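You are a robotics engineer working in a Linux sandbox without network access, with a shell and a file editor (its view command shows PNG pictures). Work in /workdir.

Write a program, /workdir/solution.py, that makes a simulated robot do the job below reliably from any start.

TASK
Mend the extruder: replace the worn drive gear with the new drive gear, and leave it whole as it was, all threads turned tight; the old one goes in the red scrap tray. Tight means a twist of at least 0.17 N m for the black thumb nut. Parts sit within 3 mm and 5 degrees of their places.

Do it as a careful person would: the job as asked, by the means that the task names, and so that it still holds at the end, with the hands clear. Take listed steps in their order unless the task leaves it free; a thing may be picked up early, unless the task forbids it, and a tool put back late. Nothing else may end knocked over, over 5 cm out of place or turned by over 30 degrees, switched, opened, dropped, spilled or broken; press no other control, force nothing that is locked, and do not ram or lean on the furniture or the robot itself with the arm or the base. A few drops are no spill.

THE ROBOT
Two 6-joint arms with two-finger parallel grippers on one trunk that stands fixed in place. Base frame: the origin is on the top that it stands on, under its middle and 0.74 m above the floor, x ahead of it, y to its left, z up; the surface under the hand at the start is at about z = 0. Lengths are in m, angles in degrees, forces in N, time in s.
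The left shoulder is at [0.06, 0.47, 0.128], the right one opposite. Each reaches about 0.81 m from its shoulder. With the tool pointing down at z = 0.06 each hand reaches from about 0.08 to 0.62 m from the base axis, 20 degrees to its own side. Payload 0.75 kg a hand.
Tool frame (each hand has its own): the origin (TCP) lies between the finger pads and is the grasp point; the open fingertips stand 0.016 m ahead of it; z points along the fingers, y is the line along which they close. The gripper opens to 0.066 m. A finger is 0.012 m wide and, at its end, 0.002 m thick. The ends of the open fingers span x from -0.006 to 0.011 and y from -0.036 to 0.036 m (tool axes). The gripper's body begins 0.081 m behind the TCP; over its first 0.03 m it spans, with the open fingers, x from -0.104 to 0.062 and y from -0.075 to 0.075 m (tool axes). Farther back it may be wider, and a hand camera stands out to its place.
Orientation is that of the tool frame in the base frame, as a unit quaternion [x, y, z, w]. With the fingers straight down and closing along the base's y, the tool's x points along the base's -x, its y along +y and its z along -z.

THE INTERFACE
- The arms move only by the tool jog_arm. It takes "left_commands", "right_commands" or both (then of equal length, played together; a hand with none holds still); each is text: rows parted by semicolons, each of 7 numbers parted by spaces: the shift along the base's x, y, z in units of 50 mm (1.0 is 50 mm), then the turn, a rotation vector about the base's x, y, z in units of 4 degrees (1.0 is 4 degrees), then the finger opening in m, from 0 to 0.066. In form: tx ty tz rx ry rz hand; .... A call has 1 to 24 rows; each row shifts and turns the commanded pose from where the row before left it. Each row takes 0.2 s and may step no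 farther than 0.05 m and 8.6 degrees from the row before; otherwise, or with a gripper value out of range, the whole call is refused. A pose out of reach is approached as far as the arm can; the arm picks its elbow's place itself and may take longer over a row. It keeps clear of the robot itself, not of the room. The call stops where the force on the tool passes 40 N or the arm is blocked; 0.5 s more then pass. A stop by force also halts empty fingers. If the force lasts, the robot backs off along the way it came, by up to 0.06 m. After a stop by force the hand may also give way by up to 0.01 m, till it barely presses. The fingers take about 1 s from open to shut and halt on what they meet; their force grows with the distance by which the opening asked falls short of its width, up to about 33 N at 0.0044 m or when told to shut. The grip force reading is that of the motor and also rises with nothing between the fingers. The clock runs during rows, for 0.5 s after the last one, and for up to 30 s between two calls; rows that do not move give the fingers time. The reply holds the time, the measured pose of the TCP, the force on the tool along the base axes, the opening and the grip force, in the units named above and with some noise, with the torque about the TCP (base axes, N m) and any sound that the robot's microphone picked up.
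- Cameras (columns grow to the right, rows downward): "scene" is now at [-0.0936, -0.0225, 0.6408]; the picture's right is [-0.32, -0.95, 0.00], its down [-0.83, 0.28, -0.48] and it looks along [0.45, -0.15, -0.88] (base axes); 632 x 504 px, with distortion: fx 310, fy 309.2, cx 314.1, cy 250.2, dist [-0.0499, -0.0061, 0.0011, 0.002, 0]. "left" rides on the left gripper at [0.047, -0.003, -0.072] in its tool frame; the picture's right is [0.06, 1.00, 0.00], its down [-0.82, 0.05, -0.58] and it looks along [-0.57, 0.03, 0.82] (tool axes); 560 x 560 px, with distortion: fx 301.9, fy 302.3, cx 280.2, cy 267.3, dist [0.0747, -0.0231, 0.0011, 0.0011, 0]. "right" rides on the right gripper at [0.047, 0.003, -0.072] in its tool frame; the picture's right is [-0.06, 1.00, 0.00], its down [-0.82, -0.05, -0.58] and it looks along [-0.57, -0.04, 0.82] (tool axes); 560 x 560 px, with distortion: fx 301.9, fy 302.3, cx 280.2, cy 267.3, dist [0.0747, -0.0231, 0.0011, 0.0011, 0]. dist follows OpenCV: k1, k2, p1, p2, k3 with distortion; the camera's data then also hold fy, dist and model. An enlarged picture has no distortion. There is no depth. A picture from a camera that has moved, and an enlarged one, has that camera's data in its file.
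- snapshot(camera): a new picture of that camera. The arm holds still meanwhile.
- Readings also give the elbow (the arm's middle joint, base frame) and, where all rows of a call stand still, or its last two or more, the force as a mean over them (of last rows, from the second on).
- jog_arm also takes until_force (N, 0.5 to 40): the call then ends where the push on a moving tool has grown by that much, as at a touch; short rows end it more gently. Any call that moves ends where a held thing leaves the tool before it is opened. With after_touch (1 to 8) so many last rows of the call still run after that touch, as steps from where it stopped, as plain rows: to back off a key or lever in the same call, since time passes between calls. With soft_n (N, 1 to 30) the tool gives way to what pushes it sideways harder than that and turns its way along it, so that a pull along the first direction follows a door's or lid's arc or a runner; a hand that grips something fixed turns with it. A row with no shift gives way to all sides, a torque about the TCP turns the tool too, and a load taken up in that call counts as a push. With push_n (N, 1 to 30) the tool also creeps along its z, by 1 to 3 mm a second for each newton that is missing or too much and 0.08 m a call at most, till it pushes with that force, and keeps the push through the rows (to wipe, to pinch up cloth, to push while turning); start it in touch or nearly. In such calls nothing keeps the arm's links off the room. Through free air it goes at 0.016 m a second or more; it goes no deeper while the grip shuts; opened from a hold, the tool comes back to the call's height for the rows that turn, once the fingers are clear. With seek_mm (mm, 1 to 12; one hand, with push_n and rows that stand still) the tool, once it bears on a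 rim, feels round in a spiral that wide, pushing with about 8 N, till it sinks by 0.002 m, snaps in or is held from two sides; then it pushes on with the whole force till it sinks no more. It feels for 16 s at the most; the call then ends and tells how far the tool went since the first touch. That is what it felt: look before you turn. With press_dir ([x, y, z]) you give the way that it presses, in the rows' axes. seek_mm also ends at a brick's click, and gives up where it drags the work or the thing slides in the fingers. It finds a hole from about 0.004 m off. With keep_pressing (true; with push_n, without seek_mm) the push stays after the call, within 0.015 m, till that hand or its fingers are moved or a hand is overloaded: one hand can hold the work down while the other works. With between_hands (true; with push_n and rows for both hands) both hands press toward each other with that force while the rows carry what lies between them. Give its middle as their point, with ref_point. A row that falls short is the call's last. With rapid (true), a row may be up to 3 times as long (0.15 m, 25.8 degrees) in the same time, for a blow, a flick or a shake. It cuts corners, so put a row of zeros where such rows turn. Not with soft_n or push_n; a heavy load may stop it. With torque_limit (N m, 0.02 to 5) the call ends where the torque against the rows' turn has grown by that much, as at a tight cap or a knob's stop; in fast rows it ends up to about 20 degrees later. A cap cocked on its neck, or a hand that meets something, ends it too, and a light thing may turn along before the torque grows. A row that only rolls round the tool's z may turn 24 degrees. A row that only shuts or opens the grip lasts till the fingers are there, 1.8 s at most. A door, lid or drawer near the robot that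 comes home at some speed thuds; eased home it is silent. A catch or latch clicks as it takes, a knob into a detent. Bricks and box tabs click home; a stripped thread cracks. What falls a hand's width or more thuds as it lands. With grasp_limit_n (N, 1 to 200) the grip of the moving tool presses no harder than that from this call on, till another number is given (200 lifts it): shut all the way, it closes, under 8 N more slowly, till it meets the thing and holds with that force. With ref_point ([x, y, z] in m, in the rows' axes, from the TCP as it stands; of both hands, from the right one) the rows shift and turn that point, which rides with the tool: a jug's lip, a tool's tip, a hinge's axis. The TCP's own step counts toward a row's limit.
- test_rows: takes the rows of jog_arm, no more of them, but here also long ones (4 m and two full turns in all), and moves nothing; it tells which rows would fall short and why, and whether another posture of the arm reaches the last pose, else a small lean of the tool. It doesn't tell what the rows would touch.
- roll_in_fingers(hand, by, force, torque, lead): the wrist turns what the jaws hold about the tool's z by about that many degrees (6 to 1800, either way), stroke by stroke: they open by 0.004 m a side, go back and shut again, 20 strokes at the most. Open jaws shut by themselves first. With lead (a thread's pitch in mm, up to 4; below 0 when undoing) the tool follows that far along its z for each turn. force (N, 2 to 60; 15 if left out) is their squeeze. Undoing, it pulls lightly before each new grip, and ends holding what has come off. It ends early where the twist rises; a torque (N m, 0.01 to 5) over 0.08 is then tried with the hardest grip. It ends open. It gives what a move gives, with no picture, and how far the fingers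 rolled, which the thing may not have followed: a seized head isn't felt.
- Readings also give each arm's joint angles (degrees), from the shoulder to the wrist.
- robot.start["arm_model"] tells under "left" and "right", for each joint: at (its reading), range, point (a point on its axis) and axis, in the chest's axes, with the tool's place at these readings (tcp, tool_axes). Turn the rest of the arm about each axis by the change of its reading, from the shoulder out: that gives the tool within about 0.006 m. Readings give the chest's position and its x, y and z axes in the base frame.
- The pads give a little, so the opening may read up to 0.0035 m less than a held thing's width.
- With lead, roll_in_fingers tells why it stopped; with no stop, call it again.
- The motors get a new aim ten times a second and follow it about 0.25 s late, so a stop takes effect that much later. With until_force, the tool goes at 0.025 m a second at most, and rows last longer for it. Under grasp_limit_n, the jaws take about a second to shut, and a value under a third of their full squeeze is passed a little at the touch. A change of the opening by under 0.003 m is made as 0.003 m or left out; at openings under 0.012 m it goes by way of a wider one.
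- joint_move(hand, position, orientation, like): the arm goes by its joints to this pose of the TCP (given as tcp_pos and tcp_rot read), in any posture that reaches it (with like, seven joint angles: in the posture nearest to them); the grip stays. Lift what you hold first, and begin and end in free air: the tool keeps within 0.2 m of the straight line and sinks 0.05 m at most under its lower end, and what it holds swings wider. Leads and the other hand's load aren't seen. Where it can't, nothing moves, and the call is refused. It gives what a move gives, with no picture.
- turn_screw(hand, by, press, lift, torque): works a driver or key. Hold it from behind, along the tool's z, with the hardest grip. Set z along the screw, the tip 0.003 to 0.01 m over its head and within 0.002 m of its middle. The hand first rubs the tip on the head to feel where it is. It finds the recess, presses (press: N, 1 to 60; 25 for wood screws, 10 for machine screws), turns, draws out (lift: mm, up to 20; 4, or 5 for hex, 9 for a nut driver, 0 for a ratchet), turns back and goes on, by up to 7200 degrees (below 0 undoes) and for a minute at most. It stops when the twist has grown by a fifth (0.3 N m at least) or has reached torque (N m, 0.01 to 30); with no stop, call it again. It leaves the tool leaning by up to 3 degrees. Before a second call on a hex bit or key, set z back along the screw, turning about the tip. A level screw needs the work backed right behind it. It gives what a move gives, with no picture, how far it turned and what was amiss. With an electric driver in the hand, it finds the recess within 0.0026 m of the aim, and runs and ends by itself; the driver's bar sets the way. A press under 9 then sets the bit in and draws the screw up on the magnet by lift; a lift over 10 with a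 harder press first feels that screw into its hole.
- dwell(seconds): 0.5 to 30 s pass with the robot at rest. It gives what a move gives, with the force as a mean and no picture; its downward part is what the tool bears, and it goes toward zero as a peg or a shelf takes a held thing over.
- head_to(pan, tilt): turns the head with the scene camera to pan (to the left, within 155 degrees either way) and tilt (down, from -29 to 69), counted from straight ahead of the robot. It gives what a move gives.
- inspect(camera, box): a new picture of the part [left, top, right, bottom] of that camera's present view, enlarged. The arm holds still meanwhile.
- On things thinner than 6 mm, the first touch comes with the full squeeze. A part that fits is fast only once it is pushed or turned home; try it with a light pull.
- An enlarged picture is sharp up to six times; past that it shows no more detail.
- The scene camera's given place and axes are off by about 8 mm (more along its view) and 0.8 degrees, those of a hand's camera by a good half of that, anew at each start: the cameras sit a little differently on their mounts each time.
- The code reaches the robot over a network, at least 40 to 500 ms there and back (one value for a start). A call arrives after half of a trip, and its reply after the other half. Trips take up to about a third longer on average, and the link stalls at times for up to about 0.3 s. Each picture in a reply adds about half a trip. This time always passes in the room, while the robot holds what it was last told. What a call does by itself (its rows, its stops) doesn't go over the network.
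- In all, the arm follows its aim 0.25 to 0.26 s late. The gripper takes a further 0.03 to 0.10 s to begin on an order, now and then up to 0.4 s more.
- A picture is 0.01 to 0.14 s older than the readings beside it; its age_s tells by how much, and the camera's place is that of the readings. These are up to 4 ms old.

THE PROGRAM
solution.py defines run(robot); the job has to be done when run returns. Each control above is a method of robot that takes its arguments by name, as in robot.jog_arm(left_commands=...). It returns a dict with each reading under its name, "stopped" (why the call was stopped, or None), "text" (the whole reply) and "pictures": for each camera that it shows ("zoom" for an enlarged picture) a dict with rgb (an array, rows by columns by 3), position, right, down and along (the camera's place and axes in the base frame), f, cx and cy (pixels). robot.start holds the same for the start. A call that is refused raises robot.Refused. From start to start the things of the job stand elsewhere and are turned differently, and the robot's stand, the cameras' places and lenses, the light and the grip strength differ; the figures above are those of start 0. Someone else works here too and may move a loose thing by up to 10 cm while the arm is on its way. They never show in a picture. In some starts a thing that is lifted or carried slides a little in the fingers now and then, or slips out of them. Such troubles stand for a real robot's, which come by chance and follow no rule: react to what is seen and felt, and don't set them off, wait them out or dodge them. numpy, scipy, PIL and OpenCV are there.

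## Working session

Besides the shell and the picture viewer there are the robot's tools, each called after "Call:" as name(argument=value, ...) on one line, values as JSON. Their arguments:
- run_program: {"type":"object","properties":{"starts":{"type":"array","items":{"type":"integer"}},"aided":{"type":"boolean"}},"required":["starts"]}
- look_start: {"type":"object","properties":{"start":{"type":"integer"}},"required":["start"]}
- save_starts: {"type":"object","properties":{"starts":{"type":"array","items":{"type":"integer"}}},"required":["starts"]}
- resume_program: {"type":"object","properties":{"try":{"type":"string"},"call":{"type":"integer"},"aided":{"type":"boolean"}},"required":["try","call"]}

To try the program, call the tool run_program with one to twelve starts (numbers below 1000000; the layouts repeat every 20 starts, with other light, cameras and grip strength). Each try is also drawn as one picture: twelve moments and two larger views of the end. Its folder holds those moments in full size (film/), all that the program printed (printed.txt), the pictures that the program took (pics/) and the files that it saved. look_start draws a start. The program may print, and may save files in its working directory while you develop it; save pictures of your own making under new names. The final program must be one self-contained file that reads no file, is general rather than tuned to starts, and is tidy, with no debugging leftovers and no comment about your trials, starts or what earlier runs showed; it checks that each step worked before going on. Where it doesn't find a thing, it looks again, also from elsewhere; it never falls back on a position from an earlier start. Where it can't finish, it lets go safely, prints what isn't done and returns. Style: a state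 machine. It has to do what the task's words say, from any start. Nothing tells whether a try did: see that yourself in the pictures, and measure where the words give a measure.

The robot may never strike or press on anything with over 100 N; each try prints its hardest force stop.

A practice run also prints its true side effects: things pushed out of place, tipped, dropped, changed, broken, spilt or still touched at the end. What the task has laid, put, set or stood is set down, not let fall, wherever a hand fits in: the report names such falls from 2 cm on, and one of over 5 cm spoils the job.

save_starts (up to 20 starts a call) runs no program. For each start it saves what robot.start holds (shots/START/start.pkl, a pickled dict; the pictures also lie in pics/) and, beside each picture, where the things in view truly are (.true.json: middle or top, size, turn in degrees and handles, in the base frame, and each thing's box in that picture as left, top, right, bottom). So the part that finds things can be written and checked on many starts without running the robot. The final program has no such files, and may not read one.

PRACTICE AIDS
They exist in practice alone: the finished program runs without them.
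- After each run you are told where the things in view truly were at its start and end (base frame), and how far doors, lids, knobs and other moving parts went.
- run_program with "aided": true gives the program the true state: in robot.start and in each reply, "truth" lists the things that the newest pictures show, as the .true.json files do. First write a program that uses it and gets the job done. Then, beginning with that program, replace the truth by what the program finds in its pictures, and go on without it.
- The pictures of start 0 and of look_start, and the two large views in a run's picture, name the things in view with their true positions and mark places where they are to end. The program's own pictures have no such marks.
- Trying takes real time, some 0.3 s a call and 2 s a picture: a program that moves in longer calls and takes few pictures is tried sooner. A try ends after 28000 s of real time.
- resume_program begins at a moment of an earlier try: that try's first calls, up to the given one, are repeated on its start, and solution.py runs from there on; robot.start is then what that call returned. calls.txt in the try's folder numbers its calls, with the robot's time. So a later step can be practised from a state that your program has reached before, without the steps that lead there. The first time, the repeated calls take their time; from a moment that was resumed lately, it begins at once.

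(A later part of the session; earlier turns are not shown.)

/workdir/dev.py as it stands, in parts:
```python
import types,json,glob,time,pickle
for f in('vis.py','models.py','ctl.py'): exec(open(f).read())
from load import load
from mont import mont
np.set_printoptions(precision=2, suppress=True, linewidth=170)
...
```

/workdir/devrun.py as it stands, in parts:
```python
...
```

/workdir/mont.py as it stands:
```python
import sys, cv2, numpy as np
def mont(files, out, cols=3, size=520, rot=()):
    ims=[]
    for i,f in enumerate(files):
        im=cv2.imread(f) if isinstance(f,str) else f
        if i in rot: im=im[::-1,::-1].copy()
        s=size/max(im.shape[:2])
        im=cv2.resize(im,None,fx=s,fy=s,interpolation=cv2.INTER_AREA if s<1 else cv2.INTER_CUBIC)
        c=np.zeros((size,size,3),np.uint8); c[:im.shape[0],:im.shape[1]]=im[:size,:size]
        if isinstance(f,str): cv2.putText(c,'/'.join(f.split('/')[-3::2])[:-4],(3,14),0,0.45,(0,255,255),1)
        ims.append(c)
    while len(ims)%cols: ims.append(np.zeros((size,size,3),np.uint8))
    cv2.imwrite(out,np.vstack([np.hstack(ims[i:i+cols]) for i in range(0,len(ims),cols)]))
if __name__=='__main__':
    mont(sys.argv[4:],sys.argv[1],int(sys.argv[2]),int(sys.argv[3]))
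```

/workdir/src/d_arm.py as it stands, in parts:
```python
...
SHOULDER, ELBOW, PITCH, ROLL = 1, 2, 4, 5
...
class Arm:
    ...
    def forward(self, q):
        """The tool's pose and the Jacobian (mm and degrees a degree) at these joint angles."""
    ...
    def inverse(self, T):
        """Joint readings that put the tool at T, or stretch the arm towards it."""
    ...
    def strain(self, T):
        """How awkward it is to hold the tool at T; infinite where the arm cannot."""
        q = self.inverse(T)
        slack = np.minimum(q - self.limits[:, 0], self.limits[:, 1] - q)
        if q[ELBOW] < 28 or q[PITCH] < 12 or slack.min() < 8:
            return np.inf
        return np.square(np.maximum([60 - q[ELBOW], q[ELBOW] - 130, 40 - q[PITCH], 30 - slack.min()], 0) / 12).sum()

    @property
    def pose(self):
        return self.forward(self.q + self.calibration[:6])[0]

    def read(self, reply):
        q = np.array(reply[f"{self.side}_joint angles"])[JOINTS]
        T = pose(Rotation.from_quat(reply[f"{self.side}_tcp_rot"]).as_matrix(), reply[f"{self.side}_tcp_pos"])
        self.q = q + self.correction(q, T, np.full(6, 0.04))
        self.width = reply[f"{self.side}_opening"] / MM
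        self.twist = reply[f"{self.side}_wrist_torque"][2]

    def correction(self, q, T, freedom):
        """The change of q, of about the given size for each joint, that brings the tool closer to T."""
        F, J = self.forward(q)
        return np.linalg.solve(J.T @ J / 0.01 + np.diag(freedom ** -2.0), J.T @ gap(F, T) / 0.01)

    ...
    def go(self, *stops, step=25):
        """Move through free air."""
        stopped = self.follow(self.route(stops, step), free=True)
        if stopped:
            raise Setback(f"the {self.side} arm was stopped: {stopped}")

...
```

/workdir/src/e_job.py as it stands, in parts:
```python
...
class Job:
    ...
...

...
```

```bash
def grasp(part, lean, along=0):
    """The tool's pose in the part's frame, leaning about the line along which the fingers close."""
    height = part.tips + 4 * np.cos(np.radians(lean)) + 4 * abs(np.sin(np.radians(lean)))
    return at(along, 0, height) @ turned(y=180 - lean) @ at(-PAD, 0, 4 - TIPS)


def room(T, points):
    """The distance (mm) from the gripper's body at T to the nearest of these points."""
    local = apply(inv(T), points) / MM
    return norm(np.maximum(np.maximum(GRIPPER_LOW - local, local - GRIPPER_HIGH), 0), axis=1).min()


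def in_reach(position):
    return -0.1 < position[0] < 0.52 and abs(position[1]) < 0.42


class Job:
    """The state machine. Each state is a method; what is known of the things decides the next one."""

    def __init__(self, robot):
        self.robot = robot
        self.left, self.right = self.arms = Arm(robot, "left"), Arm(robot, "right")
        self.random = np.random.default_rng(0)
        self.scene_shift = np.zeros(3)
        self.extruder = self.scrap_tray = self.parts_tray = self.scene = None
        self.stack = [WORN_GEAR, COVER, NUT]     # what is on the extruder, from below
        self.places = {}                         # poses of the other parts
        self.holder = self.held = self.in_hand = None
        self.nut_height = 0
        self.surveyed = self.scrapped = self.tight = self.checked = False

    # ---- the machine

    def next_state(self):
        if not self.surveyed:
            return self.survey
        if not self.scrapped:
            if NUT in self.stack:
                return self.unscrew_nut
            return self.lift_cover if COVER in self.stack else self.scrap_gear
        if len(self.stack) < 3:
            return (self.fit_gear, self.fit_cover, self.fit_nut)[len(self.stack)]
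        if not self.tight:
            return self.tighten_nut
        return None if self.checked else self.check

    def run(self):
        setbacks = 0
        while (state := self.next_state()) and setbacks < MAX_SETBACKS:
            try:
                self.enter(state)
            except (Setback, self.robot.Refused) as setback:
                print(f"{state.__name__}: {setback}")
                setbacks += 1
                self.surveyed = False
        print("the extruder is mended" if state is None else f"not done, from this step on: {state.__name__}")

    def enter(self, state):
        print(state.__name__)
        state()

    # ---- states

    def survey(self):
        """Draw the arms back and find the things with the scene camera."""
        for arm in self.arms:
            self.rest(arm)
        self.scene = self.scene_view()
        self.find_extruder()
        self.scrap_tray, self.parts_tray = self.find_tray(self.scene, red, 0.018), self.find_tray(self.scene, blue, 0.008)
        if NEW_GEAR not in self.stack:
            self.places[NEW_GEAR] = upright(self.parts_tray * [1, 1, 0] + [0, 0, 0.006], 0)
        self.surveyed = True

    def unscrew_nut(self):
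        arm = self.nearer_arm(NUT)
        self.approach_nut(arm)
        for _ in range(24):
            headings = self.stroke(arm)
            self.grip_nut(arm, headings[0], NUT.tips, 2.5)
            self.turn_nut(arm, headings, 0)
            if self.nut_height > 4 and self.nut_lifts(arm):
                break
            arm.set_fingers(36)
        else:
            raise Setback("the nut does not come off")
        self.hold(arm, NUT, self.nut_in_hand)
        self.draw_off(NUT)
        self.park()

    def lift_cover(self):
        self.take_off(self.nearer_arm(COVER), COVER)
        self.park()

    def scrap_gear(self):
        arm = self.right
        self.take_off(arm, WORN_GEAR)
        self.travel(arm, self.viewpoint(arm, self.scrap_tray, 150))
        self.scrap_tray = self.find_tray(arm.look(), red, 0.018)
        self.put_down(self.scrap_tray * [1, 1, 0] + [0, 0, 0.004])
        self.scrapped = True

    def fit_gear(self):
        self.fit(self.left, NEW_GEAR)

    def fit_cover(self):
        self.fit(self.nearer_arm(COVER), COVER)

    def fit_nut(self):
        self.fit(self.nearer_arm(NUT), NUT)

    def tighten_nut(self):
        arm = self.nearer_arm(NUT)
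        self.approach_nut(arm)
        for _ in range(24):
            headings = self.stroke(arm)[::-1]
            self.grip_nut(arm, headings[0], NUT.tips + 1, 2.5)
            resisted = self.turn_nut(arm, headings, 1, torque_limit=0.15)
            arm.set_fingers(36)
            if resisted and self.nut_height < 2 and self.twist_home(arm, headings[len(headings) // 4:]):
                self.tight = True
                return
        raise Setback("the nut does not get tight")

    def check(self):
        arm = self.nearer_arm(NUT)
        view = self.overlook(arm)
        for part in (COVER, NUT):
            height = self.height_on_post(view, part)
            if height is None or height > 1.5:
                raise Setback(f"the {part.name} is not seated")
        for arm in self.arms:
            self.rest(arm)
        self.checked = True

    # ---- finding things

    def scene_view(self, box=None):
        reply = self.robot.inspect(camera="scene", box=box) if box else self.robot.snapshot(camera="scene")
        view = View(reply["pictures"]["zoom" if box else "scene"])
        view.pose[:3, 3] += self.scene_shift
        return view

    def assembly(self, without=()):
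        return joined((BODY, at()), *[(part.shape, raised(part.seat, self.nut_height if part is NUT else 0))
                                      for part in self.stack if part not in without])

    def find_extruder(self):
        patches = [centre for centre, sides in self.scene.patches(red, 0.075) if in_reach(centre) and 20 < sides[0] < 105]
        for centre in sorted(patches, key=lambda centre: centre[0]):
            x, y = np.clip(self.scene.project(centre), [75, 60], self.scene.size - [75, 60]).astype(int).tolist()
            search = Search(self.scene_view([x - 75, y - 60, x + 75, y + 60]), self.assembly(),
                            upright(centre * [1, 1, 0], 0), MIDDLE[:3, 3], (30, 30, 10, 1, 1, 300))
            yaws = range(0, 360, 5) if self.extruder is None else heading(self.extruder) + np.arange(-80, 81, 5)
            T, score = search.scan([search.swung(search.guess, z=yaw) for yaw in yaws], 45, 10)
            if score > 0.48:
                foot = self.scene.at_height(self.scene.project(T[:3, 3]), 0)
                self.extruder = upright(foot, heading(T))
                return
        raise Setback("the extruder is not in sight")

    def find_tray(self, view, colour, z):
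        trays = [(abs(sides - 112).sum(), *centre) for centre, sides in view.patches(colour, z)
                 if in_reach(centre) and 85 < sides[1] and sides[0] < 145
                 and norm(centre[:2] - self.extruder[:2, 3]) > 0.08]
        if not trays:
            raise Setback(f"the {colour.__name__} tray is not in sight")
        return np.array(min(trays)[1:])

    def see_extruder(self, arm, doubt=3, without=(), point=None):
        """Look at the extruder from where the hand is, and note its pose."""
        view = arm.look(apply(self.extruder, MIDDLE[:3, 3]) if point is None else point, 150)
        blockers = [(part.shape, self.extruder @ raised(part.seat, self.nut_height)) for part in without]
        if self.holder is arm:
            blockers.append((self.held.shape, arm.pose @ self.in_hand))
        swing = 1 + doubt / 6
        search = Search(view, self.assembly(without), self.extruder, MIDDLE[:3, 3],
                        (doubt, doubt, doubt, swing, swing, 1 + swing), blockers)
        T, score = search.locate(12 + 2 * doubt)
        if score < 0.5:
            raise Setback("the extruder is not where it was")
        self.extruder = T
        return view

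    def overlook(self, arm):
        """Bring an empty hand over the extruder and look at it. The first time, calibrate the arm on it."""
        self.rest(self.left if arm is self.right else self.right)
        if not arm.calibrated:
            self.calibrate(arm)
        self.travel(arm, self.viewpoint(arm, apply(self.extruder, [0, 0, 0.09]), 55))
        return self.see_extruder(arm, 8, [NUT] if NUT in self.stack else [])

    def calibrate(self, arm):
        first = not any(other.calibrated for other in self.arms)
        before, sightings = self.extruder, []
        arm.opening = 0.04
        for distance, roll, lean in ((90, 0, 0), (60, 120, 20), (55, 0, 25), (60, -120, 5)):
            self.travel(arm, self.viewpoint(arm, apply(self.extruder, [0, 0, 0.09]), distance, roll, lean))
            if not sightings:
                tip = arm.sight_fingers()
                arm.calibrate(tip, [], before, 1)
            view = self.see_extruder(arm, 8 if sightings else 20)
            sightings.append((arm.q, inv(view.pose) @ self.extruder))
            self.extruder, misfit = arm.calibrate(tip, sightings, before, 10 if first else 5)
        if misfit > 2.5:
            raise Setback("the views of the extruder do not agree")
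        if first:
            shift = (self.extruder - before)[:3, 3]
            self.scene_shift, self.scrap_tray, self.parts_tray = shift, self.scrap_tray + shift, self.parts_tray + shift
            self.scene.pose[:3, 3] += shift
            self.places = {part: pose(position=shift) @ T for part, T in self.places.items()}
        arm.calibrated = True

    def find_part(self, view, part, guess, doubt, reach=0):
        """The part's pose and the score of the fit, trying each phase of its teeth."""
        search = Search(view, part.shape, guess, np.array([0, 0, part.height * MM]), doubt)
        starts = [search.swung(guess, z=part.tooth * k / 4) for k in ((-2, -1, 0, 1) if part.tooth else (0,))]
        best = max((search.fit(T, (7, 5, 3.5, 2.5, 2, 1.5, 1.5)) for T in starts), key=lambda found: found[1])
        if reach and best[1] < 0.7:
            if not part.tooth:
                starts = [search.swung(guess, z=k * doubt[5] / 2) for k in range(-4, 5)]
            best = max(best, search.scan(starts, reach, 8), key=lambda found: found[1])
        return best

    def height_on_post(self, view, part, near=0, spread=2):
        """How high (mm) the part sits over its seat, or None if it is not on its post."""
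        seat = self.extruder @ part.seat
        fits = [self.find_part(view, part, raised(seat, z), (0.3, 0.3, 3, 0.5, 0.5, 8 if part.tooth else 0.5))
                for z in np.arange(max(near - spread, 0), near + spread + 0.1, 2)]
        T, score = max(fits, key=lambda found: found[1])
        miss = (inv(seat) @ T)[:3, 3] / MM
        return miss[2] if score > 0.42 and norm(miss[:2]) < 2 else None

    # ---- moving about

    def nearer_arm(self, part):
        return min(self.arms, key=lambda arm: norm((self.extruder @ part.seat)[:3, 3] - arm.base))

    def cost(self, arm, T):
        """How badly T suits the arm, as a place to work at and to lift from."""
        crowding = max(POLE_ROOM + 8 - room(T, POLE), 0) / 4
        return arm.strain(T) + arm.strain(self.aloft(T)) / 3 + crowding ** 2

    @staticmethod
    def aloft(T):
        return raised(T, max(TRAVEL - T[2, 3] / MM, 0))

    def viewpoint(self, arm, point, distance, roll=0, lean=0):
        """A pose that points the tool at a point from so far (mm), leaning outwards as much as it needs."""
        x, y, _ = point - arm.base
        outward = upright(point, np.degrees(np.arctan2(y, x)))
        options = [(outward @ turned(y=180 - more) @ turned(z=roll) @ at(z=-distance), more - lean)
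                   for more in range(lean, 61, 5)]
        return min(options, key=lambda option: self.cost(arm, option[0]) + option[1] / 8)[0]

    def travel(self, arm, T):
        """Up, across and down to T, turning the hand well away from the pole."""
        up, over = self.aloft(arm.pose), self.aloft(T)
        across = [over]
        way = arm.route([up, over])
        tightest = min(room(arm.forward(q + arm.calibration[:6])[0], POLE) for q in way)
        if tightest < min(POLE_ROOM, room(up, POLE) - 3, room(over, POLE) - 3):
            spot = np.array([0.2, np.copysign(0.15, arm.base[1]), max(up[2, 3], over[2, 3])])
            across = [pose(up[:3, :3], spot), pose(over[:3, :3], spot), over]
        if up[2, 3] - arm.pose[2, 3] > 4 * MM:
            arm.go(up, step=15)
        arm.go(*across, T, step=30)

    def rest(self, arm):
        T = pose(turn([0, 180, 0]), [0.28, np.copysign(0.34, arm.base[1]), 0.2])
        if norm(gap(arm.pose, T)[:3]) > 50:
            self.travel(arm, T)

    # ---- handling parts

    def plan_at_seat(self, arm, part):
        """The grasp that suits the part at its seat best, and the part's pose there."""
        yaws = {NUT: range(0, 360, 15), COVER: (0,)}.get(part, [yaw + half for yaw in range(-30, 31, 10) for half in (0, 180)])
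        leans = (part.lean,) if part is NUT else (*range(-50, 51, 10), part.lean)
        grasps = [(at(10) @ turned(z=half) if part is COVER else at()) @ grasp(part, lean)
                  for lean in leans for half in ((0, 180) if part is COVER else (0,))]
        options = [(G, self.extruder @ part.seat @ turned(z=yaw), yaw) for G in grasps for yaw in yaws]

        def cost(option):
            G, seat, yaw = option
            lean = np.degrees(np.arcsin(-G[2, 0]))
            askew = 0 if part is NUT else np.sin(np.radians(yaw)) ** 2 * 4
            return self.cost(arm, seat @ G) + abs(lean - part.lean) / 6 + askew

        best = min(options, key=cost)
        if not np.isfinite(cost(best)):
            raise Setback(f"the {arm.side} arm does not reach the seat of the {part.name}")
        return best[:2]

    def plan_yaw(self, arm, T, G):
        """T, turned about the vertical so that the grasp G suits the arm best."""
        now = arm.q[ROLL]
        options = [pose(turn([0, 0, yaw]) @ T[:3, :3], T[:3, 3]) for yaw in range(0, 360, 15)]
        return min(options, key=lambda P: self.cost(arm, P @ G) + abs(arm.inverse(P @ G)[ROLL] - now) / 200)

    def hold(self, arm, part, in_hand):
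        self.holder, self.held, self.in_hand = arm, part, in_hand
        self.places.pop(part, None)

    def shut_on(self, arm, part, T):
        arm.set_fingers(0)
        if abs(arm.width - part.width) > 3:
            arm.set_fingers(part.width + 18)
            raise Setback(f"the fingers missed the {part.name}")
        in_hand = inv(arm.pose) @ T
        in_hand[1, 3] = 0
        self.hold(arm, part, in_hand)

    def let_go(self):
        arm, part = self.holder, self.held
        arm.set_fingers(part.width + 14)
        self.holder = self.held = None
        arm.go(raised(arm.pose, 25), step=8)

    def see_held(self, view=None):
        """Measure how the part lies in the fingers."""
        arm, part = self.holder, self.held
        if arm.width < part.width - 6:
            self.holder = self.held = None
            raise Setback(f"the {part.name} slipped out of the fingers")
        T = arm.pose @ self.in_hand
        view = view or arm.look(T[:3, 3], 100 if part.tooth else 170)
        T, score = self.find_part(view, part, T, (1.5, 1.5, 1.5, 2, 2, 8 if part.tooth else 1), 10)
        if score > 0.42:
            self.in_hand = inv(arm.pose) @ T
        return score

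    def take_off(self, arm, part):
        self.overlook(arm)
        G, seat = self.plan_at_seat(arm, part)
        on_extruder = inv(self.extruder) @ seat
        arm.opening = (part.width + 18) * MM
        self.travel(arm, raised(seat @ G, 45))
        self.see_extruder(arm)
        seat = self.extruder @ on_extruder
        arm.go(raised(seat @ G, 15), seat @ G, step=8)
        arm.settle(seat @ G)
        self.shut_on(arm, part, seat)
        self.draw_off(part)

    def draw_off(self, part):
        """Lift the held part straight up until it is clear of the posts."""
        arm, seat = self.holder, self.extruder @ part.seat
        start = arm.pose
        for _ in range(12):
            left = part.entry + 8 - gap(seat, arm.pose @ self.in_hand)[2]
            if left < 3:
                self.stack.remove(part)
                self.see_held()
                return
            if arm.push(raised(start, gap(start, arm.pose)[2] + min(left + 2, 9)), step=5):
                break
        raise Setback(f"the {part.name} does not lift off")

    def free_spot(self, arm):
        """A bare place on the table that the arm reaches at ease."""
        taken = [(self.extruder[:3, 3], 0.17), (self.scrap_tray, 0.125), (self.parts_tray, 0.125), (np.zeros(3), 0.19)]
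        taken += [(T[:3, 3], 0.09) for T in self.places.values()]
        around = np.array([[x, y, 0] for x in np.linspace(-0.05, 0.05, 9) for y in np.linspace(-0.05, 0.05, 9)])

        def cost(spot):
            pixels = np.clip(self.scene.project(spot + around), 0, self.scene.size - 1).astype(int)
            colours = self.scene.balanced[pixels[:, 1], pixels[:, 0]]
            odd = (colours.max(axis=1) > 1.3 * colours.min(axis=1)) | (abs(np.log(colours[:, 1] / np.median(colours[:, 1]))) > 0.4)
            crowding = sum(max(radius - norm((spot - centre)[:2]), 0) for centre, radius in taken)
            reach = norm((spot - arm.base)[:2])
            return 20 * odd.mean() + 100 * crowding + 30 * max(0.31 - reach, reach - 0.47, 0) + norm(spot - self.extruder[:3, 3])

        return min((np.array([x, y, 0]) for x in np.arange(0, 0.4, 0.02) for y in np.arange(-0.36, 0.37, 0.02)), key=cost)

    def park(self):
        self.put_down(self.free_spot(self.holder))

    def put_down(self, spot):
        """Stand the held part on the spot."""
        arm, part = self.holder, self.held
        T = self.plan_yaw(arm, pose(position=spot), inv(self.in_hand))
        self.travel(arm, raised(T @ inv(self.in_hand), 18))
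        self.see_held()
        G = self.levelled(T) @ inv(self.in_hand)
        arm.go(raised(G, 5), step=8)
        for _ in range(8):
            height = gap(G, arm.pose)[2]
            stopped = arm.push(raised(G, height - 2.5))
            if stopped or (height < 4 and height - gap(G, arm.pose)[2] < 1):
                break
        self.places[part] = arm.pose @ self.in_hand
        self.let_go()

    def levelled(self, T):
        """T, turned about its z to the heading that a round part has in the hand."""
        return T @ turned(z=heading(inv(T) @ self.holder.pose @ self.in_hand)) if self.held.tooth else T

    def pick_up(self, arm, part, G):
        T = self.places[part]
        yaw = heading(self.plan_yaw(arm, T, G) if part.tooth else T)
        arm.opening = (part.width + 18) * MM
        self.travel(arm, raised(upright(T[:3, 3], yaw) @ G, 45))
        for doubt, reach in (((12, 12, 2, 1, 1, 8), 35), ((2, 2, 1.5, 0.7, 0.7, 8), 0)):
            T, score = self.find_part(arm.look(T[:3, 3], 140 if reach or not part.tooth else 100), part, T, doubt, reach)
            if score < 0.45:
                raise Setback(f"the {part.name} is not where it was")
            goal = T @ turned(z=yaw - heading(T) if part.tooth else 0) @ G
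            if reach:
                arm.go(raised(goal, 22), goal, step=8)
            arm.settle(goal, 0.9)
        self.shut_on(arm, part, T)
        arm.go(raised(arm.pose, 20), step=8)
        self.see_held()

    def fit(self, arm, part):
        """Pick the part up and put it on its post."""
        self.overlook(arm)
        G, seat = self.plan_at_seat(arm, part)
        self.pick_up(arm, part, G)
        self.travel(arm, raised(seat @ G, part.entry + 25))
        self.see_extruder(arm)
        self.engage(arm, part)
        self.lower(arm, part)
        self.let_go()
        self.nut_height = 7
        self.stack.append(part)
        height = self.height_on_post(self.overlook(arm), part, *((7, 2) if part is NUT else (0, 4)))
        if height is None or height > (9 if part is NUT else 1.5):
            raise Setback(f"the {part.name} is not seated")

    def over_seat(self, height, shift=(0, 0), swivel=0):
        """The tool's pose that holds the part so high over its seat, shifted (mm) or turned about the stud."""
        stud = self.extruder @ NUT.seat
        seat = stud @ turned(z=swivel) @ inv(stud) @ self.levelled(self.extruder @ self.held.seat)
        return at(*shift, height) @ seat @ inv(self.in_hand)

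    def off_seat(self):
        return gap(self.over_seat(0) @ self.in_hand, self.holder.pose @ self.in_hand)

    def engage(self, arm, part):
        """Feel for the post with light touches round the place where the camera puts it."""
        outward = unit((self.extruder[:3, 3] - arm.base)[:2])
        for touch in range(36):
            if touch % 4 == 0:
                arm.go(self.over_seat(part.entry + 5), step=8)
                view = self.see_extruder(arm, point=(arm.pose @ self.in_hand)[:3, 3])
                self.see_held(view if part.tooth else None)
            spread = min(0.12 * touch, 1.0)
            shift = self.random.normal(size=2) * spread
            arm.settle(self.over_seat(part.entry + 2.5, shift), 0.35, 2, 5)
            stalls = 0
            while stalls < 3:
                height = min(self.off_seat()[2], part.entry + 1)
                if height < part.entry - 4.2:
                    return
                rubs = [0] if stalls == 0 else np.array([1, -1, 0]) * (0.5 * stalls + 0.5 * spread)
                if arm.push(*[self.over_seat(height - 4, shift + rub * outward) for rub in rubs], step=1.5):
                    break
                stalls += height - self.off_seat()[2] < 0.8
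            arm.go(raised(arm.pose, part.entry + 4 - self.off_seat()[2]), step=8)
        raise Setback(f"the {part.name} does not go on its post")

    def lower(self, arm, part):
        """Slide the engaged part down, wiggling it where it catches."""
        floor = 7 if part is NUT else 0
        shift, stalls = np.clip(self.off_seat()[:2], -1, 1) / 2, 0
        for _ in range(40):
            height = self.off_seat()[2]
            if height < floor + 2 and (stalls or height < floor):
                return
            wiggle = self.random.normal(size=(2, 3)) * min(0.4 * stalls, 1.5)
            goal = max(height - 5, floor - 2.5)
            arm.push(*[self.over_seat(goal, shift + w[:2] / 2, 0 if part.tooth else w[2]) for w in wiggle], step=2.5)
            stalls = stalls + 1 if height - self.off_seat()[2] < 0.8 else 0
            if stalls > 3 and part.tooth:
                return
        raise Setback(f"the {part.name} does not go down")

    # ---- turning the nut

    def at_nut(self, yaw, tips=NUT.tips, offset=2.5, lift=0):
        nut = raised(self.extruder @ NUT.seat, self.nut_height + lift)
        return nut @ turned(z=yaw - heading(nut)) @ at(z=tips + TIPS) @ turned(y=180) @ at(-offset)

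    def stroke(self, arm):
        """The longest run of headings, anticlockwise, that the wrist and the pole allow."""
        yaws = arm.inverse(self.at_nut(0))[ROLL] + np.arange(-150, 151, 7.5)
        rooms = np.array([room(self.at_nut(yaw), POLE) for yaw in yaws])
        clear = rooms >= min(POLE_ROOM, np.percentile(rooms, 65))
        runs = np.split(np.arange(len(yaws)), np.flatnonzero(np.diff(clear)) + 1)
        return yaws[max((run for run in runs if clear[run[0]]), key=len)]

    def approach_nut(self, arm):
        height = self.height_on_post(self.overlook(arm), NUT, 4, 4)
        if height is None:
            raise Setback("the nut is not on its stud")
        self.nut_height = height
        arm.opening = 0.036
        self.travel(arm, self.at_nut(self.stroke(arm).mean(), lift=25))

    def grip_nut(self, arm, yaw, tips, offset):
        """Swing the open fingers round to the heading, centre them on the nut and shut them."""
        target = arm.inverse(self.at_nut(yaw))[ROLL]
        swing = np.linspace(arm.q[ROLL] - target, 0, int(abs(arm.q[ROLL] - target) / 7.5) + 2)
        arm.go(*[self.at_nut(yaw - back, tips, offset, lift=6) for back in swing[1:]], step=8)
        view = self.see_extruder(arm, 3, [NUT])
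        height = self.height_on_post(view, NUT, self.nut_height, 0)
        self.nut_height = self.nut_height if height is None else max(height, 0)
        arm.settle(self.at_nut(yaw, tips, offset))
        arm.set_fingers(0)
        if abs(arm.width - NUT.width) > 3:
            arm.set_fingers(36)
            raise Setback("the fingers missed the nut")
        self.nut_in_hand = inv(arm.pose) @ raised(self.extruder @ NUT.seat, self.nut_height)
        self.nut_in_hand[1, 3] = 0

    def turn_nut(self, arm, headings, press, **options):
        """Turn the gripped nut through the headings, following its thread. Returns what stopped it."""
        start, roll = arm.pose @ self.nut_in_hand, arm.q[ROLL]
        rises = np.maximum((headings - headings[0]) / 360 * THREAD_PITCH, -self.nut_height) - press
        stops = [start @ at(z=rise) @ turned(z=yaw - headings[0]) @ inv(self.nut_in_hand) for yaw, rise in zip(headings, rises)]
        stopped = arm.push(*stops[1:], step=8, **options)
        self.nut_height = max(self.nut_height + (roll - arm.q[ROLL]) / 360 * THREAD_PITCH, 0)
        return stopped

    def nut_lifts(self, arm):
        """Pull lightly: does the nut come along?"""
        start = arm.pose
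        for pull, enough in ((4, 1.5), (8, 5)):
            if arm.push(raised(start, pull)) or gap(start, arm.pose)[2] < enough or arm.width < NUT.width - 3:
                return False
        return True

    def twist_home(self, arm, headings):
        """Turn the seated nut on in small steps until the twist shows that it is tight."""
        self.grip_nut(arm, headings[0], NUT.tips + 2.5, PAD)
        start, twists, tight = arm.pose @ self.nut_in_hand, [0], False
        for angle in np.arange(4, min(headings[0] - headings[-1], 110), 4):
            if arm.push(start @ turned(z=-angle) @ inv(self.nut_in_hand)):
                break
            twists.append(arm.twist)
            steady = np.convolve(twists, [0.5, 0.5], "valid")
            tight = steady.max() > 0.28
            if steady[-1] > TIGHT or (tight and steady.argmax() < len(steady) - 3):
                break
        print(f"twist on the nut: {max(twists):.2f} N m")
        arm.set_fingers(36)
        return tight


def run(robot):
    Job(robot).run()
E
cd ..; cat > devrun.py <<'E'


# ---- development harness
import pickle,glob,time,sys,traceback
np.set_printoptions(precision=2, suppress=True, linewidth=170)
RESUME=None;STOP=None;MAXSET=None
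PARTS={p.name:p for p in(NUT,COVER,WORN_GEAR,NEW_GEAR)}
TRUE={'thumb nut':'black thumb nut','cover':'extruder cover','worn gear':'worn drive gear','new gear':'new drive gear'}
class Tap:
    def __init__(s,robot): s.robot=robot;s.start=robot.start;s.Refused=robot.Refused;s.n=0;s.truth={};s.last={};s.pics=0;s.t=0
    def __getattr__(s,name):
        def call(**kw):
            s.n+=1;r=getattr(s.robot,name)(**kw);s.last=r;s.t=r.get('t',s.t);s.pics+=bool(r.get('pictures'))
            for t in r.get('truth',[]): s.truth[t['name']]=t
            if r.get('stopped'): log('STOP',r['stopped'])
            ex=[l for l in r['text'].split('\n') if not l.startswith(('left','right','chest','head pan','t:','stopped')) and 'times; it has' not in l and l.strip()]
            if ex: log('SAID',ex)
            return r
        return call
LOG=[];TAP=None
def log(*a):
    LOG.append('%4d %5.0f '%(TAP.n,TAP.t)+' '.join(('%.2f'%x if isinstance(x,(float,np.floating)) else str(x)) for x in a))
def tru(name):
    t=TAP.truth.get(TRUE.get(name,name));return t and (t.get('centre'),t['yaw'],t.get('tilt'))
class P(pickle.Pickler):
    def persistent_id(s,o):
        if isinstance(o,Part): return o.name
        if isinstance(o,Tap): return 'tap'
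class U(pickle.Unpickler):
    def persistent_load(s,k): return TAP if k=='tap' else PARTS[k]
    def find_class(s,m,n): return globals()[n] if n in('Arm','View','Shape') else super().find_class(m,n)
def wrap(cls,name,after):
    f=getattr(cls,name,None)
    if f is None: return
    def g(self,*a,**k):
        r=f(self,*a,**k);after(self,r,*a,**k);return r
    g.__name__=name;setattr(cls,name,g)
def rel(T): return np.r_[T[:3,3]*1e3,heading(T),tilt(T)]
VIEWS=[]
def keep(view,shape,T,tag,score,blockers=()):
    VIEWS.append(dict(n=TAP.n,pic=TAP.pics,tag=tag,score=score,T=T,pose=view.pose.copy(),f=view.f,c=view.centre,blockers=[b[1] for b in view.blockers]))
    im=view.rgb[...,::-1].copy()
    try:
        for p in view.project(apply(T,visible(view,shape,T,blockers)[0])): cv2.circle(im,(int(p[0]*8),int(p[1]*8)),6,(0,255,0),-1,cv2.LINE_AA,3)
    except Exception: pass
    cv2.putText(im,'%d %s %.2f'%(TAP.n,tag,score),(4,22),0,.7,(0,255,255),2)
    cv2.imwrite('v%04d_%s.jpg'%(TAP.n,tag.replace(' ','')),im,[1,80])
wrap(Search,'locate',lambda s,r,*a,**k:(log(' locate',r[1],gap(s.guess@MIDDLE,r[0]@MIDDLE)),keep(s.view,s.shape,r[0],'body',r[1],s.blockers)))
wrap(Job,'find_part',lambda s,r,v,p,g,d,reach=0:(log(' part',p.name,r[1],gap(g,r[0]),tru(p.name) or ''),keep(v,p.shape,r[0],p.name,r[1]) if d[0]>.5 else 0))
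wrap(Arm,'calibrate',lambda s,r,*a:log(' cal',s.side,r[1],rel(r[0]),s.calibration))
wrap(Job,'height_on_post',lambda s,r,v,p,*a,**k:log(' height',p.name,r))
wrap(Job,'see_held',lambda s,r,*a,**k:log(' held',r,s.in_hand[:3,3]*1e3,s.in_hand[:3,2],'w',s.holder.width))
wrap(Job,'shut_on',lambda s,r,a,p,T:log(' shut',p.name,a.width,s.in_hand[:3,3]*1e3,a.q))
wrap(Job,'grip_nut',lambda s,r,a,*x:log(' grip',a.width,s.nut_height,s.nut_in_hand[:3,3]*1e3,rel(s.extruder),tru('extruder') or ''))
wrap(Job,'find_extruder',lambda s,r:log(' scene',rel(s.extruder),tru('extruder') or ''))
wrap(Job,'free_spot',lambda s,r,*a:log(' spot',r))
wrap(Job,'engage',lambda s,r,a,p:log(' ENGAGED',p.name,s.off_seat()))
wrap(Job,'lower',lambda s,r,a,p:log(' lowered',p.name,s.off_seat()))
JOB=None
def after_push(a,r,*x,**k):
    j=JOB;log('   push',gap(a.pose,x[-1])[:3],'F',np.array(TAP.last[a.side+'_wrist_force']),'tw',a.twist,'w',a.width,*(('off',j.off_seat()) if j.holder is a and j.scrapped else ()))
wrap(Arm,'push',after_push)
wrap(Arm,'settle',lambda a,r,T,*x,**k:log('   settle',gap(a.pose,T)[:3]))
class Stop(Exception): pass
class Dev(Job):
    def enter(self,state):
        with open('snap_%04d.pkl'%TAP.n,'wb') as f: P(f).dump({k:v for k,v in vars(self).items()})
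        log('==',state.__name__);print(TAP.n,end=' ')
        if state.__name__==STOP: raise Stop
        try: Job.enter(self,state)
        except Setback as e:
            log('SETBACK',e);raise
def run(robot):
    global TAP,JOB,MAX_SETBACKS
    TAP=Tap(robot);t0=time.process_time()
    if MAXSET: MAX_SETBACKS=MAXSET
    if RESUME:
        JOB=Dev.__new__(Dev);TAP.n=RESUME[1]
        vars(JOB).update(U(open(glob.glob('/workdir/runs/%03d_*/snap_%04d.pkl'%RESUME)[0],'rb')).load())
    else: JOB=Dev(TAP)
    try: JOB.run()
    except Stop: pass
    except Exception: log(traceback.format_exc());raise
    finally:
        open('log.txt','w').write('\n'.join(LOG)+'\n');pickle.dump(VIEWS,open('views.pkl','wb'));print('calls',TAP.n,'pics',TAP.pics,'cpu %.0f'%(time.process_time()-t0))
E
cat > mk.sh <<'E'
# usage: sh mk.sh final | sh mk.sh 'RESUME=(27,100);MAXSET=1'
cd /workdir
cat src/[a-z]_*.py > solution.py
if [ "$1" != final ]; then cat devrun.py >> solution.py; echo "$1" >> solution.py; fi
python3 -c "import solution"
E
sh mk.sh 'MAXSET=1'; python3 - <<'E'
import pickle,types,time
from solution import *
st=pickle.load(open('shots/3/start.pkl','rb'));rng=np.random.default_rng(0)
for side in('left','right'):
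    A=Arm(types.SimpleNamespace(start=st),side);err=[];t=time.time()
    for k in range(200):
        q=rng.uniform([-60,-30,30,-60,20,-160],[130,50,140,60,110,160]);T=A.forward(q)[0];q2=A.inverse(T);err.append(np.r_[np.abs(q2-q).max(),np.abs(gap(A.forward(q2)[0],T)).max()])
    print(np.percentile(err,[50,90,100],axis=0),(time.time()-t)/200)
    for h in(0,30): print(A.inverse(upright([.25,0,.1],h)@turned(y=180)))
E
```

```text
[[  0.01   0.04]
 [  0.03   0.08]
 [181.07   0.11]] 0.0006474626064300538
[68.   32.47 67.06  0.04 80.49 67.94]
[68.   32.46 67.07  0.04 80.46 97.94]
[[  0.02   0.06]
 [  0.05   0.1 ]
 [195.38   0.13]] 0.0005936241149902344
[67.98 32.39 67.19  0.04 80.43 67.93]
[67.99 32.4  67.18  0.03 80.46 37.93]
```

```bash
cd /workdir; python3 - <<'E'
s=open('src/d_arm.py').read()
s=s.replace('''    @property
    def pose(self):
        return self.forward(self.q + self.calibration[:6])[0]
''','''    @property
    def pose(self):
        return self.forward(self.q + self.calibration[:6])[0]

    def roll(self, T=None):
        """The last joint's angle, now or at T, counted anticlockwise as seen from behind the tool."""
        return (self.q if T is None else self.inverse(T))[ROLL] * -np.sign(self.axes[ROLL] @ self.home[:3, 2])
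''')
open('src/d_arm.py','w').write(s)
s=open('src/e_job.py').read()
s=s.replace("yaws = arm.inverse(self.at_nut(0))[ROLL] + np.arange(-150, 151, 7.5)","yaws = np.arange(-150, 151, 7.5) - arm.roll(self.at_nut(0))")
s=s.replace('''        target = arm.inverse(self.at_nut(yaw))[ROLL]
        swing = np.linspace(arm.q[ROLL] - target, 0, int(abs(arm.q[ROLL] - target) / 7.5) + 2)
        arm.go(*[self.at_nut(yaw - back, tips, offset, lift=6) for back in swing[1:]], step=8)
''','''        ahead = arm.roll() - arm.roll(self.at_nut(yaw))
        swing = np.linspace(yaw + ahead, yaw, int(abs(ahead) / 7.5) + 2)[1:]
        arm.go(*[self.at_nut(passed, tips, offset, lift=6) for passed in swing], step=8)
''')
s=s.replace("start, roll = arm.pose @ self.nut_in_hand, arm.q[ROLL]","start, roll = arm.pose @ self.nut_in_hand, arm.roll()")
s=s.replace("(roll - arm.q[ROLL]) / 360","(arm.roll() - roll) / 360")
s=s.replace('''        now = arm.q[ROLL]
''','').replace("abs(arm.inverse(P @ G)[ROLL] - now) / 200","abs(arm.roll(P @ G) - arm.roll()) / 200")
open('src/e_job.py','w').write(s)
E
sh mk.sh 'MAXSET=1'
```

```text
(no output)
```

Call:
run_program(starts=[1], aided=true)

```text
start 1: the program crashed; ended at 0 s after 0 calls; force stops 0; side effects: none; picture: runs/027_start1/film.png
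truly, at the start (base frame, m): extruder middle [0.238, 0.0, 0.051], turned -96.0 degrees; new drive gear middle [0.234, 0.17, 0.016], turned -86.0 degrees; extruder cover middle [0.238, 0.0, 0.084], turned -96.0 degrees; black thumb nut middle [0.236, -0.024, 0.096], turned -96.0 degrees; scrap top [0.24, -0.185, 0.004], turned -105.0 degrees; extruder leaflet middle [0.476, -0.073, 0.133], turned -90.0 degrees; red scrap tray middle [0.24, -0.185, 0.013], turned -105.0 degrees; blue parts tray middle [0.234, 0.17, 0.006], turned -86.0 degrees; teal refill coil middle [0.45, 0.42, 0.018], turned -172.0 degrees
truly, at the end (base frame, m): extruder middle [0.238, 0.0, 0.051], turned -96.0 degrees; new drive gear middle [0.234, 0.17, 0.016], turned -86.0 degrees; extruder cover middle [0.238, 0.0, 0.084], turned -96.0 degrees; black thumb nut middle [0.236, -0.024, 0.096], turned -96.0 degrees; scrap top [0.24, -0.185, 0.004], turned -105.0 degrees; extruder leaflet middle [0.476, -0.073, 0.133], turned -90.0 degrees; red scrap tray middle [0.24, -0.185, 0.013], turned -105.0 degrees; blue parts tray middle [0.234, 0.17, 0.006], turned -86.0 degrees; teal refill coil middle [0.45, 0.42, 0.018], turned -172.0 degrees
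calls 0 pics 0 cpu 0
Traceback (most recent call last):
  File "solution.py", line 1337, in run
    try: JOB.run()
         ~~~~~~~^^
  File "solution.py", line 755, in run
    self.enter(state)
    ~~~~~~~~~~^^^^^^^
  File "solution.py", line 1323, in enter
    with open('snap_%04d.pkl'%TAP.n,'wb') as f: P(f).dump({k:v for k,v in vars(self).items()})
                                                ~~~~~~~~~^^^^^^^^^^^^^^^^^^^^^^^^^^^^^^^^^^^^^
_pickle.PicklingError: Can't pickle <class '<run_path>.Arm'>: import of module '<run_path>' failed
```

```bash
cd /workdir; python3 - <<'E'
s=open('devrun.py').read()
s=s.replace("class P(pickle.Pickler):","import types\nsys.modules['devsol']=_m=types.ModuleType('devsol')\nfor _c in(Arm,View,Shape): _c.__module__='devsol';setattr(_m,_c.__name__,_c)\nclass P(pickle.Pickler):")
open('devrun.py','w').write(s)
E
sh mk.sh 'MAXSET=1'; wc -l src/*
```

```text
   94 src/a_geometry.py
  285 src/b_vision.py
  100 src/c_things.py
  215 src/d_arm.py
  562 src/e_job.py
 1256 total
```

Call:
run_program(starts=[1], aided=true)

```text
start 1: the program crashed; ended at 49 s after 20 calls; force stops 0; side effects: none; picture: runs/028_start1/film.png
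truly, at the start (base frame, m): extruder middle [0.238, 0.0, 0.051], turned -96.0 degrees; new drive gear middle [0.234, 0.17, 0.016], turned -86.0 degrees; extruder cover middle [0.238, 0.0, 0.084], turned -96.0 degrees; black thumb nut middle [0.236, -0.024, 0.096], turned -96.0 degrees; scrap top [0.24, -0.185, 0.004], turned -105.0 degrees; extruder leaflet middle [0.476, -0.073, 0.133], turned -90.0 degrees; red scrap tray middle [0.24, -0.185, 0.013], turned -105.0 degrees; blue parts tray middle [0.234, 0.17, 0.006], turned -86.0 degrees; teal refill coil middle [0.45, 0.42, 0.018], turned -172.0 degrees
truly, at the end (base frame, m): extruder middle [0.238, 0.0, 0.051], turned -96.0 degrees; new drive gear middle [0.234, 0.17, 0.016], turned -86.0 degrees; extruder cover middle [0.238, 0.0, 0.084], turned -96.0 degrees; black thumb nut middle [0.236, -0.024, 0.096], turned -96.0 degrees; worn drive gear middle [0.238, 0.0, 0.068], turned -96.0 degrees; scrap top [0.24, -0.185, 0.004], turned -105.0 degrees; red scrap tray middle [0.24, -0.185, 0.013], turned -105.0 degrees; blue parts tray middle [0.234, 0.17, 0.006], turned -86.0 degrees; extruder leaflet middle [0.476, -0.073, 0.133], turned -90.0 degrees; teal refill coil middle [0.45, 0.42, 0.018], turned -172.0 degrees
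0 survey
4 unscrew_nut
calls 20 pics 9 cpu 8
Traceback (most recent call last):
  File "solution.py", line 1340, in run
    try: JOB.run()
         ~~~~~~~^^
  File "solution.py", line 755, in run
    self.enter(state)
    ~~~~~~~~~~^^^^^^^
  File "solution.py", line 1329, in enter
    try: Job.enter(self,state)
         ~~~~~~~~~^^^^^^^^^^^^
  File "solution.py", line 764, in enter
    state()
    ~~~~~^^
  File "solution.py", line 784, in unscrew_nut
    self.grip_nut(arm, headings[0], NUT.tips, 2.5)
    ~~~~~~~~~~~~~^^^^^^^^^^^^^^^^^^^^^^^^^^^^^^^^^
  File "solution.py", line 1295, in g
    r=f(self,*a,**k);after(self,r,*a,**k);return r
  File "solution.py", line 1211, in grip_nut
    height = self.height_on_post(view, NUT, self.nut_height, 0)
  File "solution.py", line 1295, in g
    r=f(self,*a,**k);after(self,r,*a,**k);return r
  File "solution.py", line 934, in height_on_post
    T, score = max(fits, key=lambda found: found[1])
               ~~~^^^^^^^^^^^^^^^^^^^^^^^^^^^^^^^^^^
ValueError: max() iterable argument is empty
```

```bash
cd /workdir; grep -v " part " runs/028_start1/log.txt | head -30 | cut -c1-200;  grep " part " runs/028_start1/log.txt | cut -c1-150; python3 mont.py tmp/m.png 3 500 runs/028_start1/v*.jpg
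```

```text
   0     0 == survey
   3     6 SAID ['taken']
   4     6  scene [224.39  -1.66   0.   -95.71   0.  ] ([0.238, 0.0, 0.051], -96.0, 0)
   4     6 == unscrew_nut
   6    13  cal right 0.20 [224.39  -1.66   0.   -95.71   0.  ] [ 0.    0.    0.    0.    0.    0.    1.12 -0.5  -2.28  0.02 -0.    0.01]
   7    13  locate 0.69 [ 10.27 -11.97  -2.47  -0.93   4.45  -3.51]
   7    13  cal right 0.54 [232.94  -0.16   0.   -95.91   0.  ] [ 2.98 -0.08 -0.12 -3.78 -2.01 -0.45  1.24 -0.29 -2.22  0.16 -0.07 -0.01]
   9    19  locate 0.75 [ 0.52  0.35 -0.97 -0.69  0.06 -0.23]
   9    19  cal right 0.57 [233.63   0.26   0.   -95.8    0.  ] [ 2.95 -0.41  0.4  -3.84 -2.63 -0.64  0.6  -0.39 -2.56  0.11  0.3  -0.  ]
  11    24  locate 0.68 [ 0.66  1.08 -0.86  0.45  0.32  0.18]
  11    24  cal right 0.78 [235.41  -1.66   0.   -95.18   0.  ] [ 2.65 -0.78  0.93 -3.77 -2.88 -1.47  0.36 -0.11 -2.8   0.19  0.51 -0.08]
  14    35  locate 0.74 [-0.06  0.26  0.97  0.11  0.54  0.04]
  14    35  cal right 0.84 [235.72  -0.86   0.   -95.22   0.  ] [ 2.73 -0.66  0.82 -3.94 -2.95 -1.31  0.09 -0.23 -2.91  0.12  0.61 -0.07]
  16    40  locate 0.77 [-0.05  0.51  0.15 -0.09 -0.04 -0.07]
  16    40  height thumb nut -0.51
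  20    49  locate 0.70 [ 0.57 -0.58  0.3  -0.    0.03  0.03]
  20    49 Traceback (most recent call last):
  File "solution.py", line 1340, in run
    try: JOB.run()
         ~~~~~~~^^
  File "solution.py", line 755, in run
    self.enter(state)
    ~~~~~~~~~~^^^^^^^
  File "solution.py", line 1329, in enter
    try: Job.enter(self,state)
         ~~~~~~~~~^^^^^^^^^^^^
  File "solution.py", line 764, in enter
    state()
    ~~~~~^^
  File "solution.py", line 784, in unscrew_nut
  16    40  part thumb nut 0.62 [ 0.14  0.16 -0.51 -0.   -0.04  6.82] ([0.236, -0.024, 0.096], -96.0, 0)
  16    40  part thumb nut 0.62 [ 0.13  0.14 -2.42 -0.   -0.03  6.92] ([0.236, -0.024, 0.096], -96.0, 0)
  16    40  part thumb nut 0.58 [ 0.06 -0.07 -3.44 -0.05 -0.03 -5.73] ([0.236, -0.024, 0.096], -96.0, 0)
  16    40  part thumb nut 0.57 [ 0.14  0.03 -4.79  0.12 -0.09 -7.57] ([0.236, -0.024, 0.096], -96.0, 0)
  16    40  part thumb nut 0.55 [ 0.12  0.   -6.51  0.11 -0.08 -7.7 ] ([0.236, -0.024, 0.096], -96.0, 0)
```

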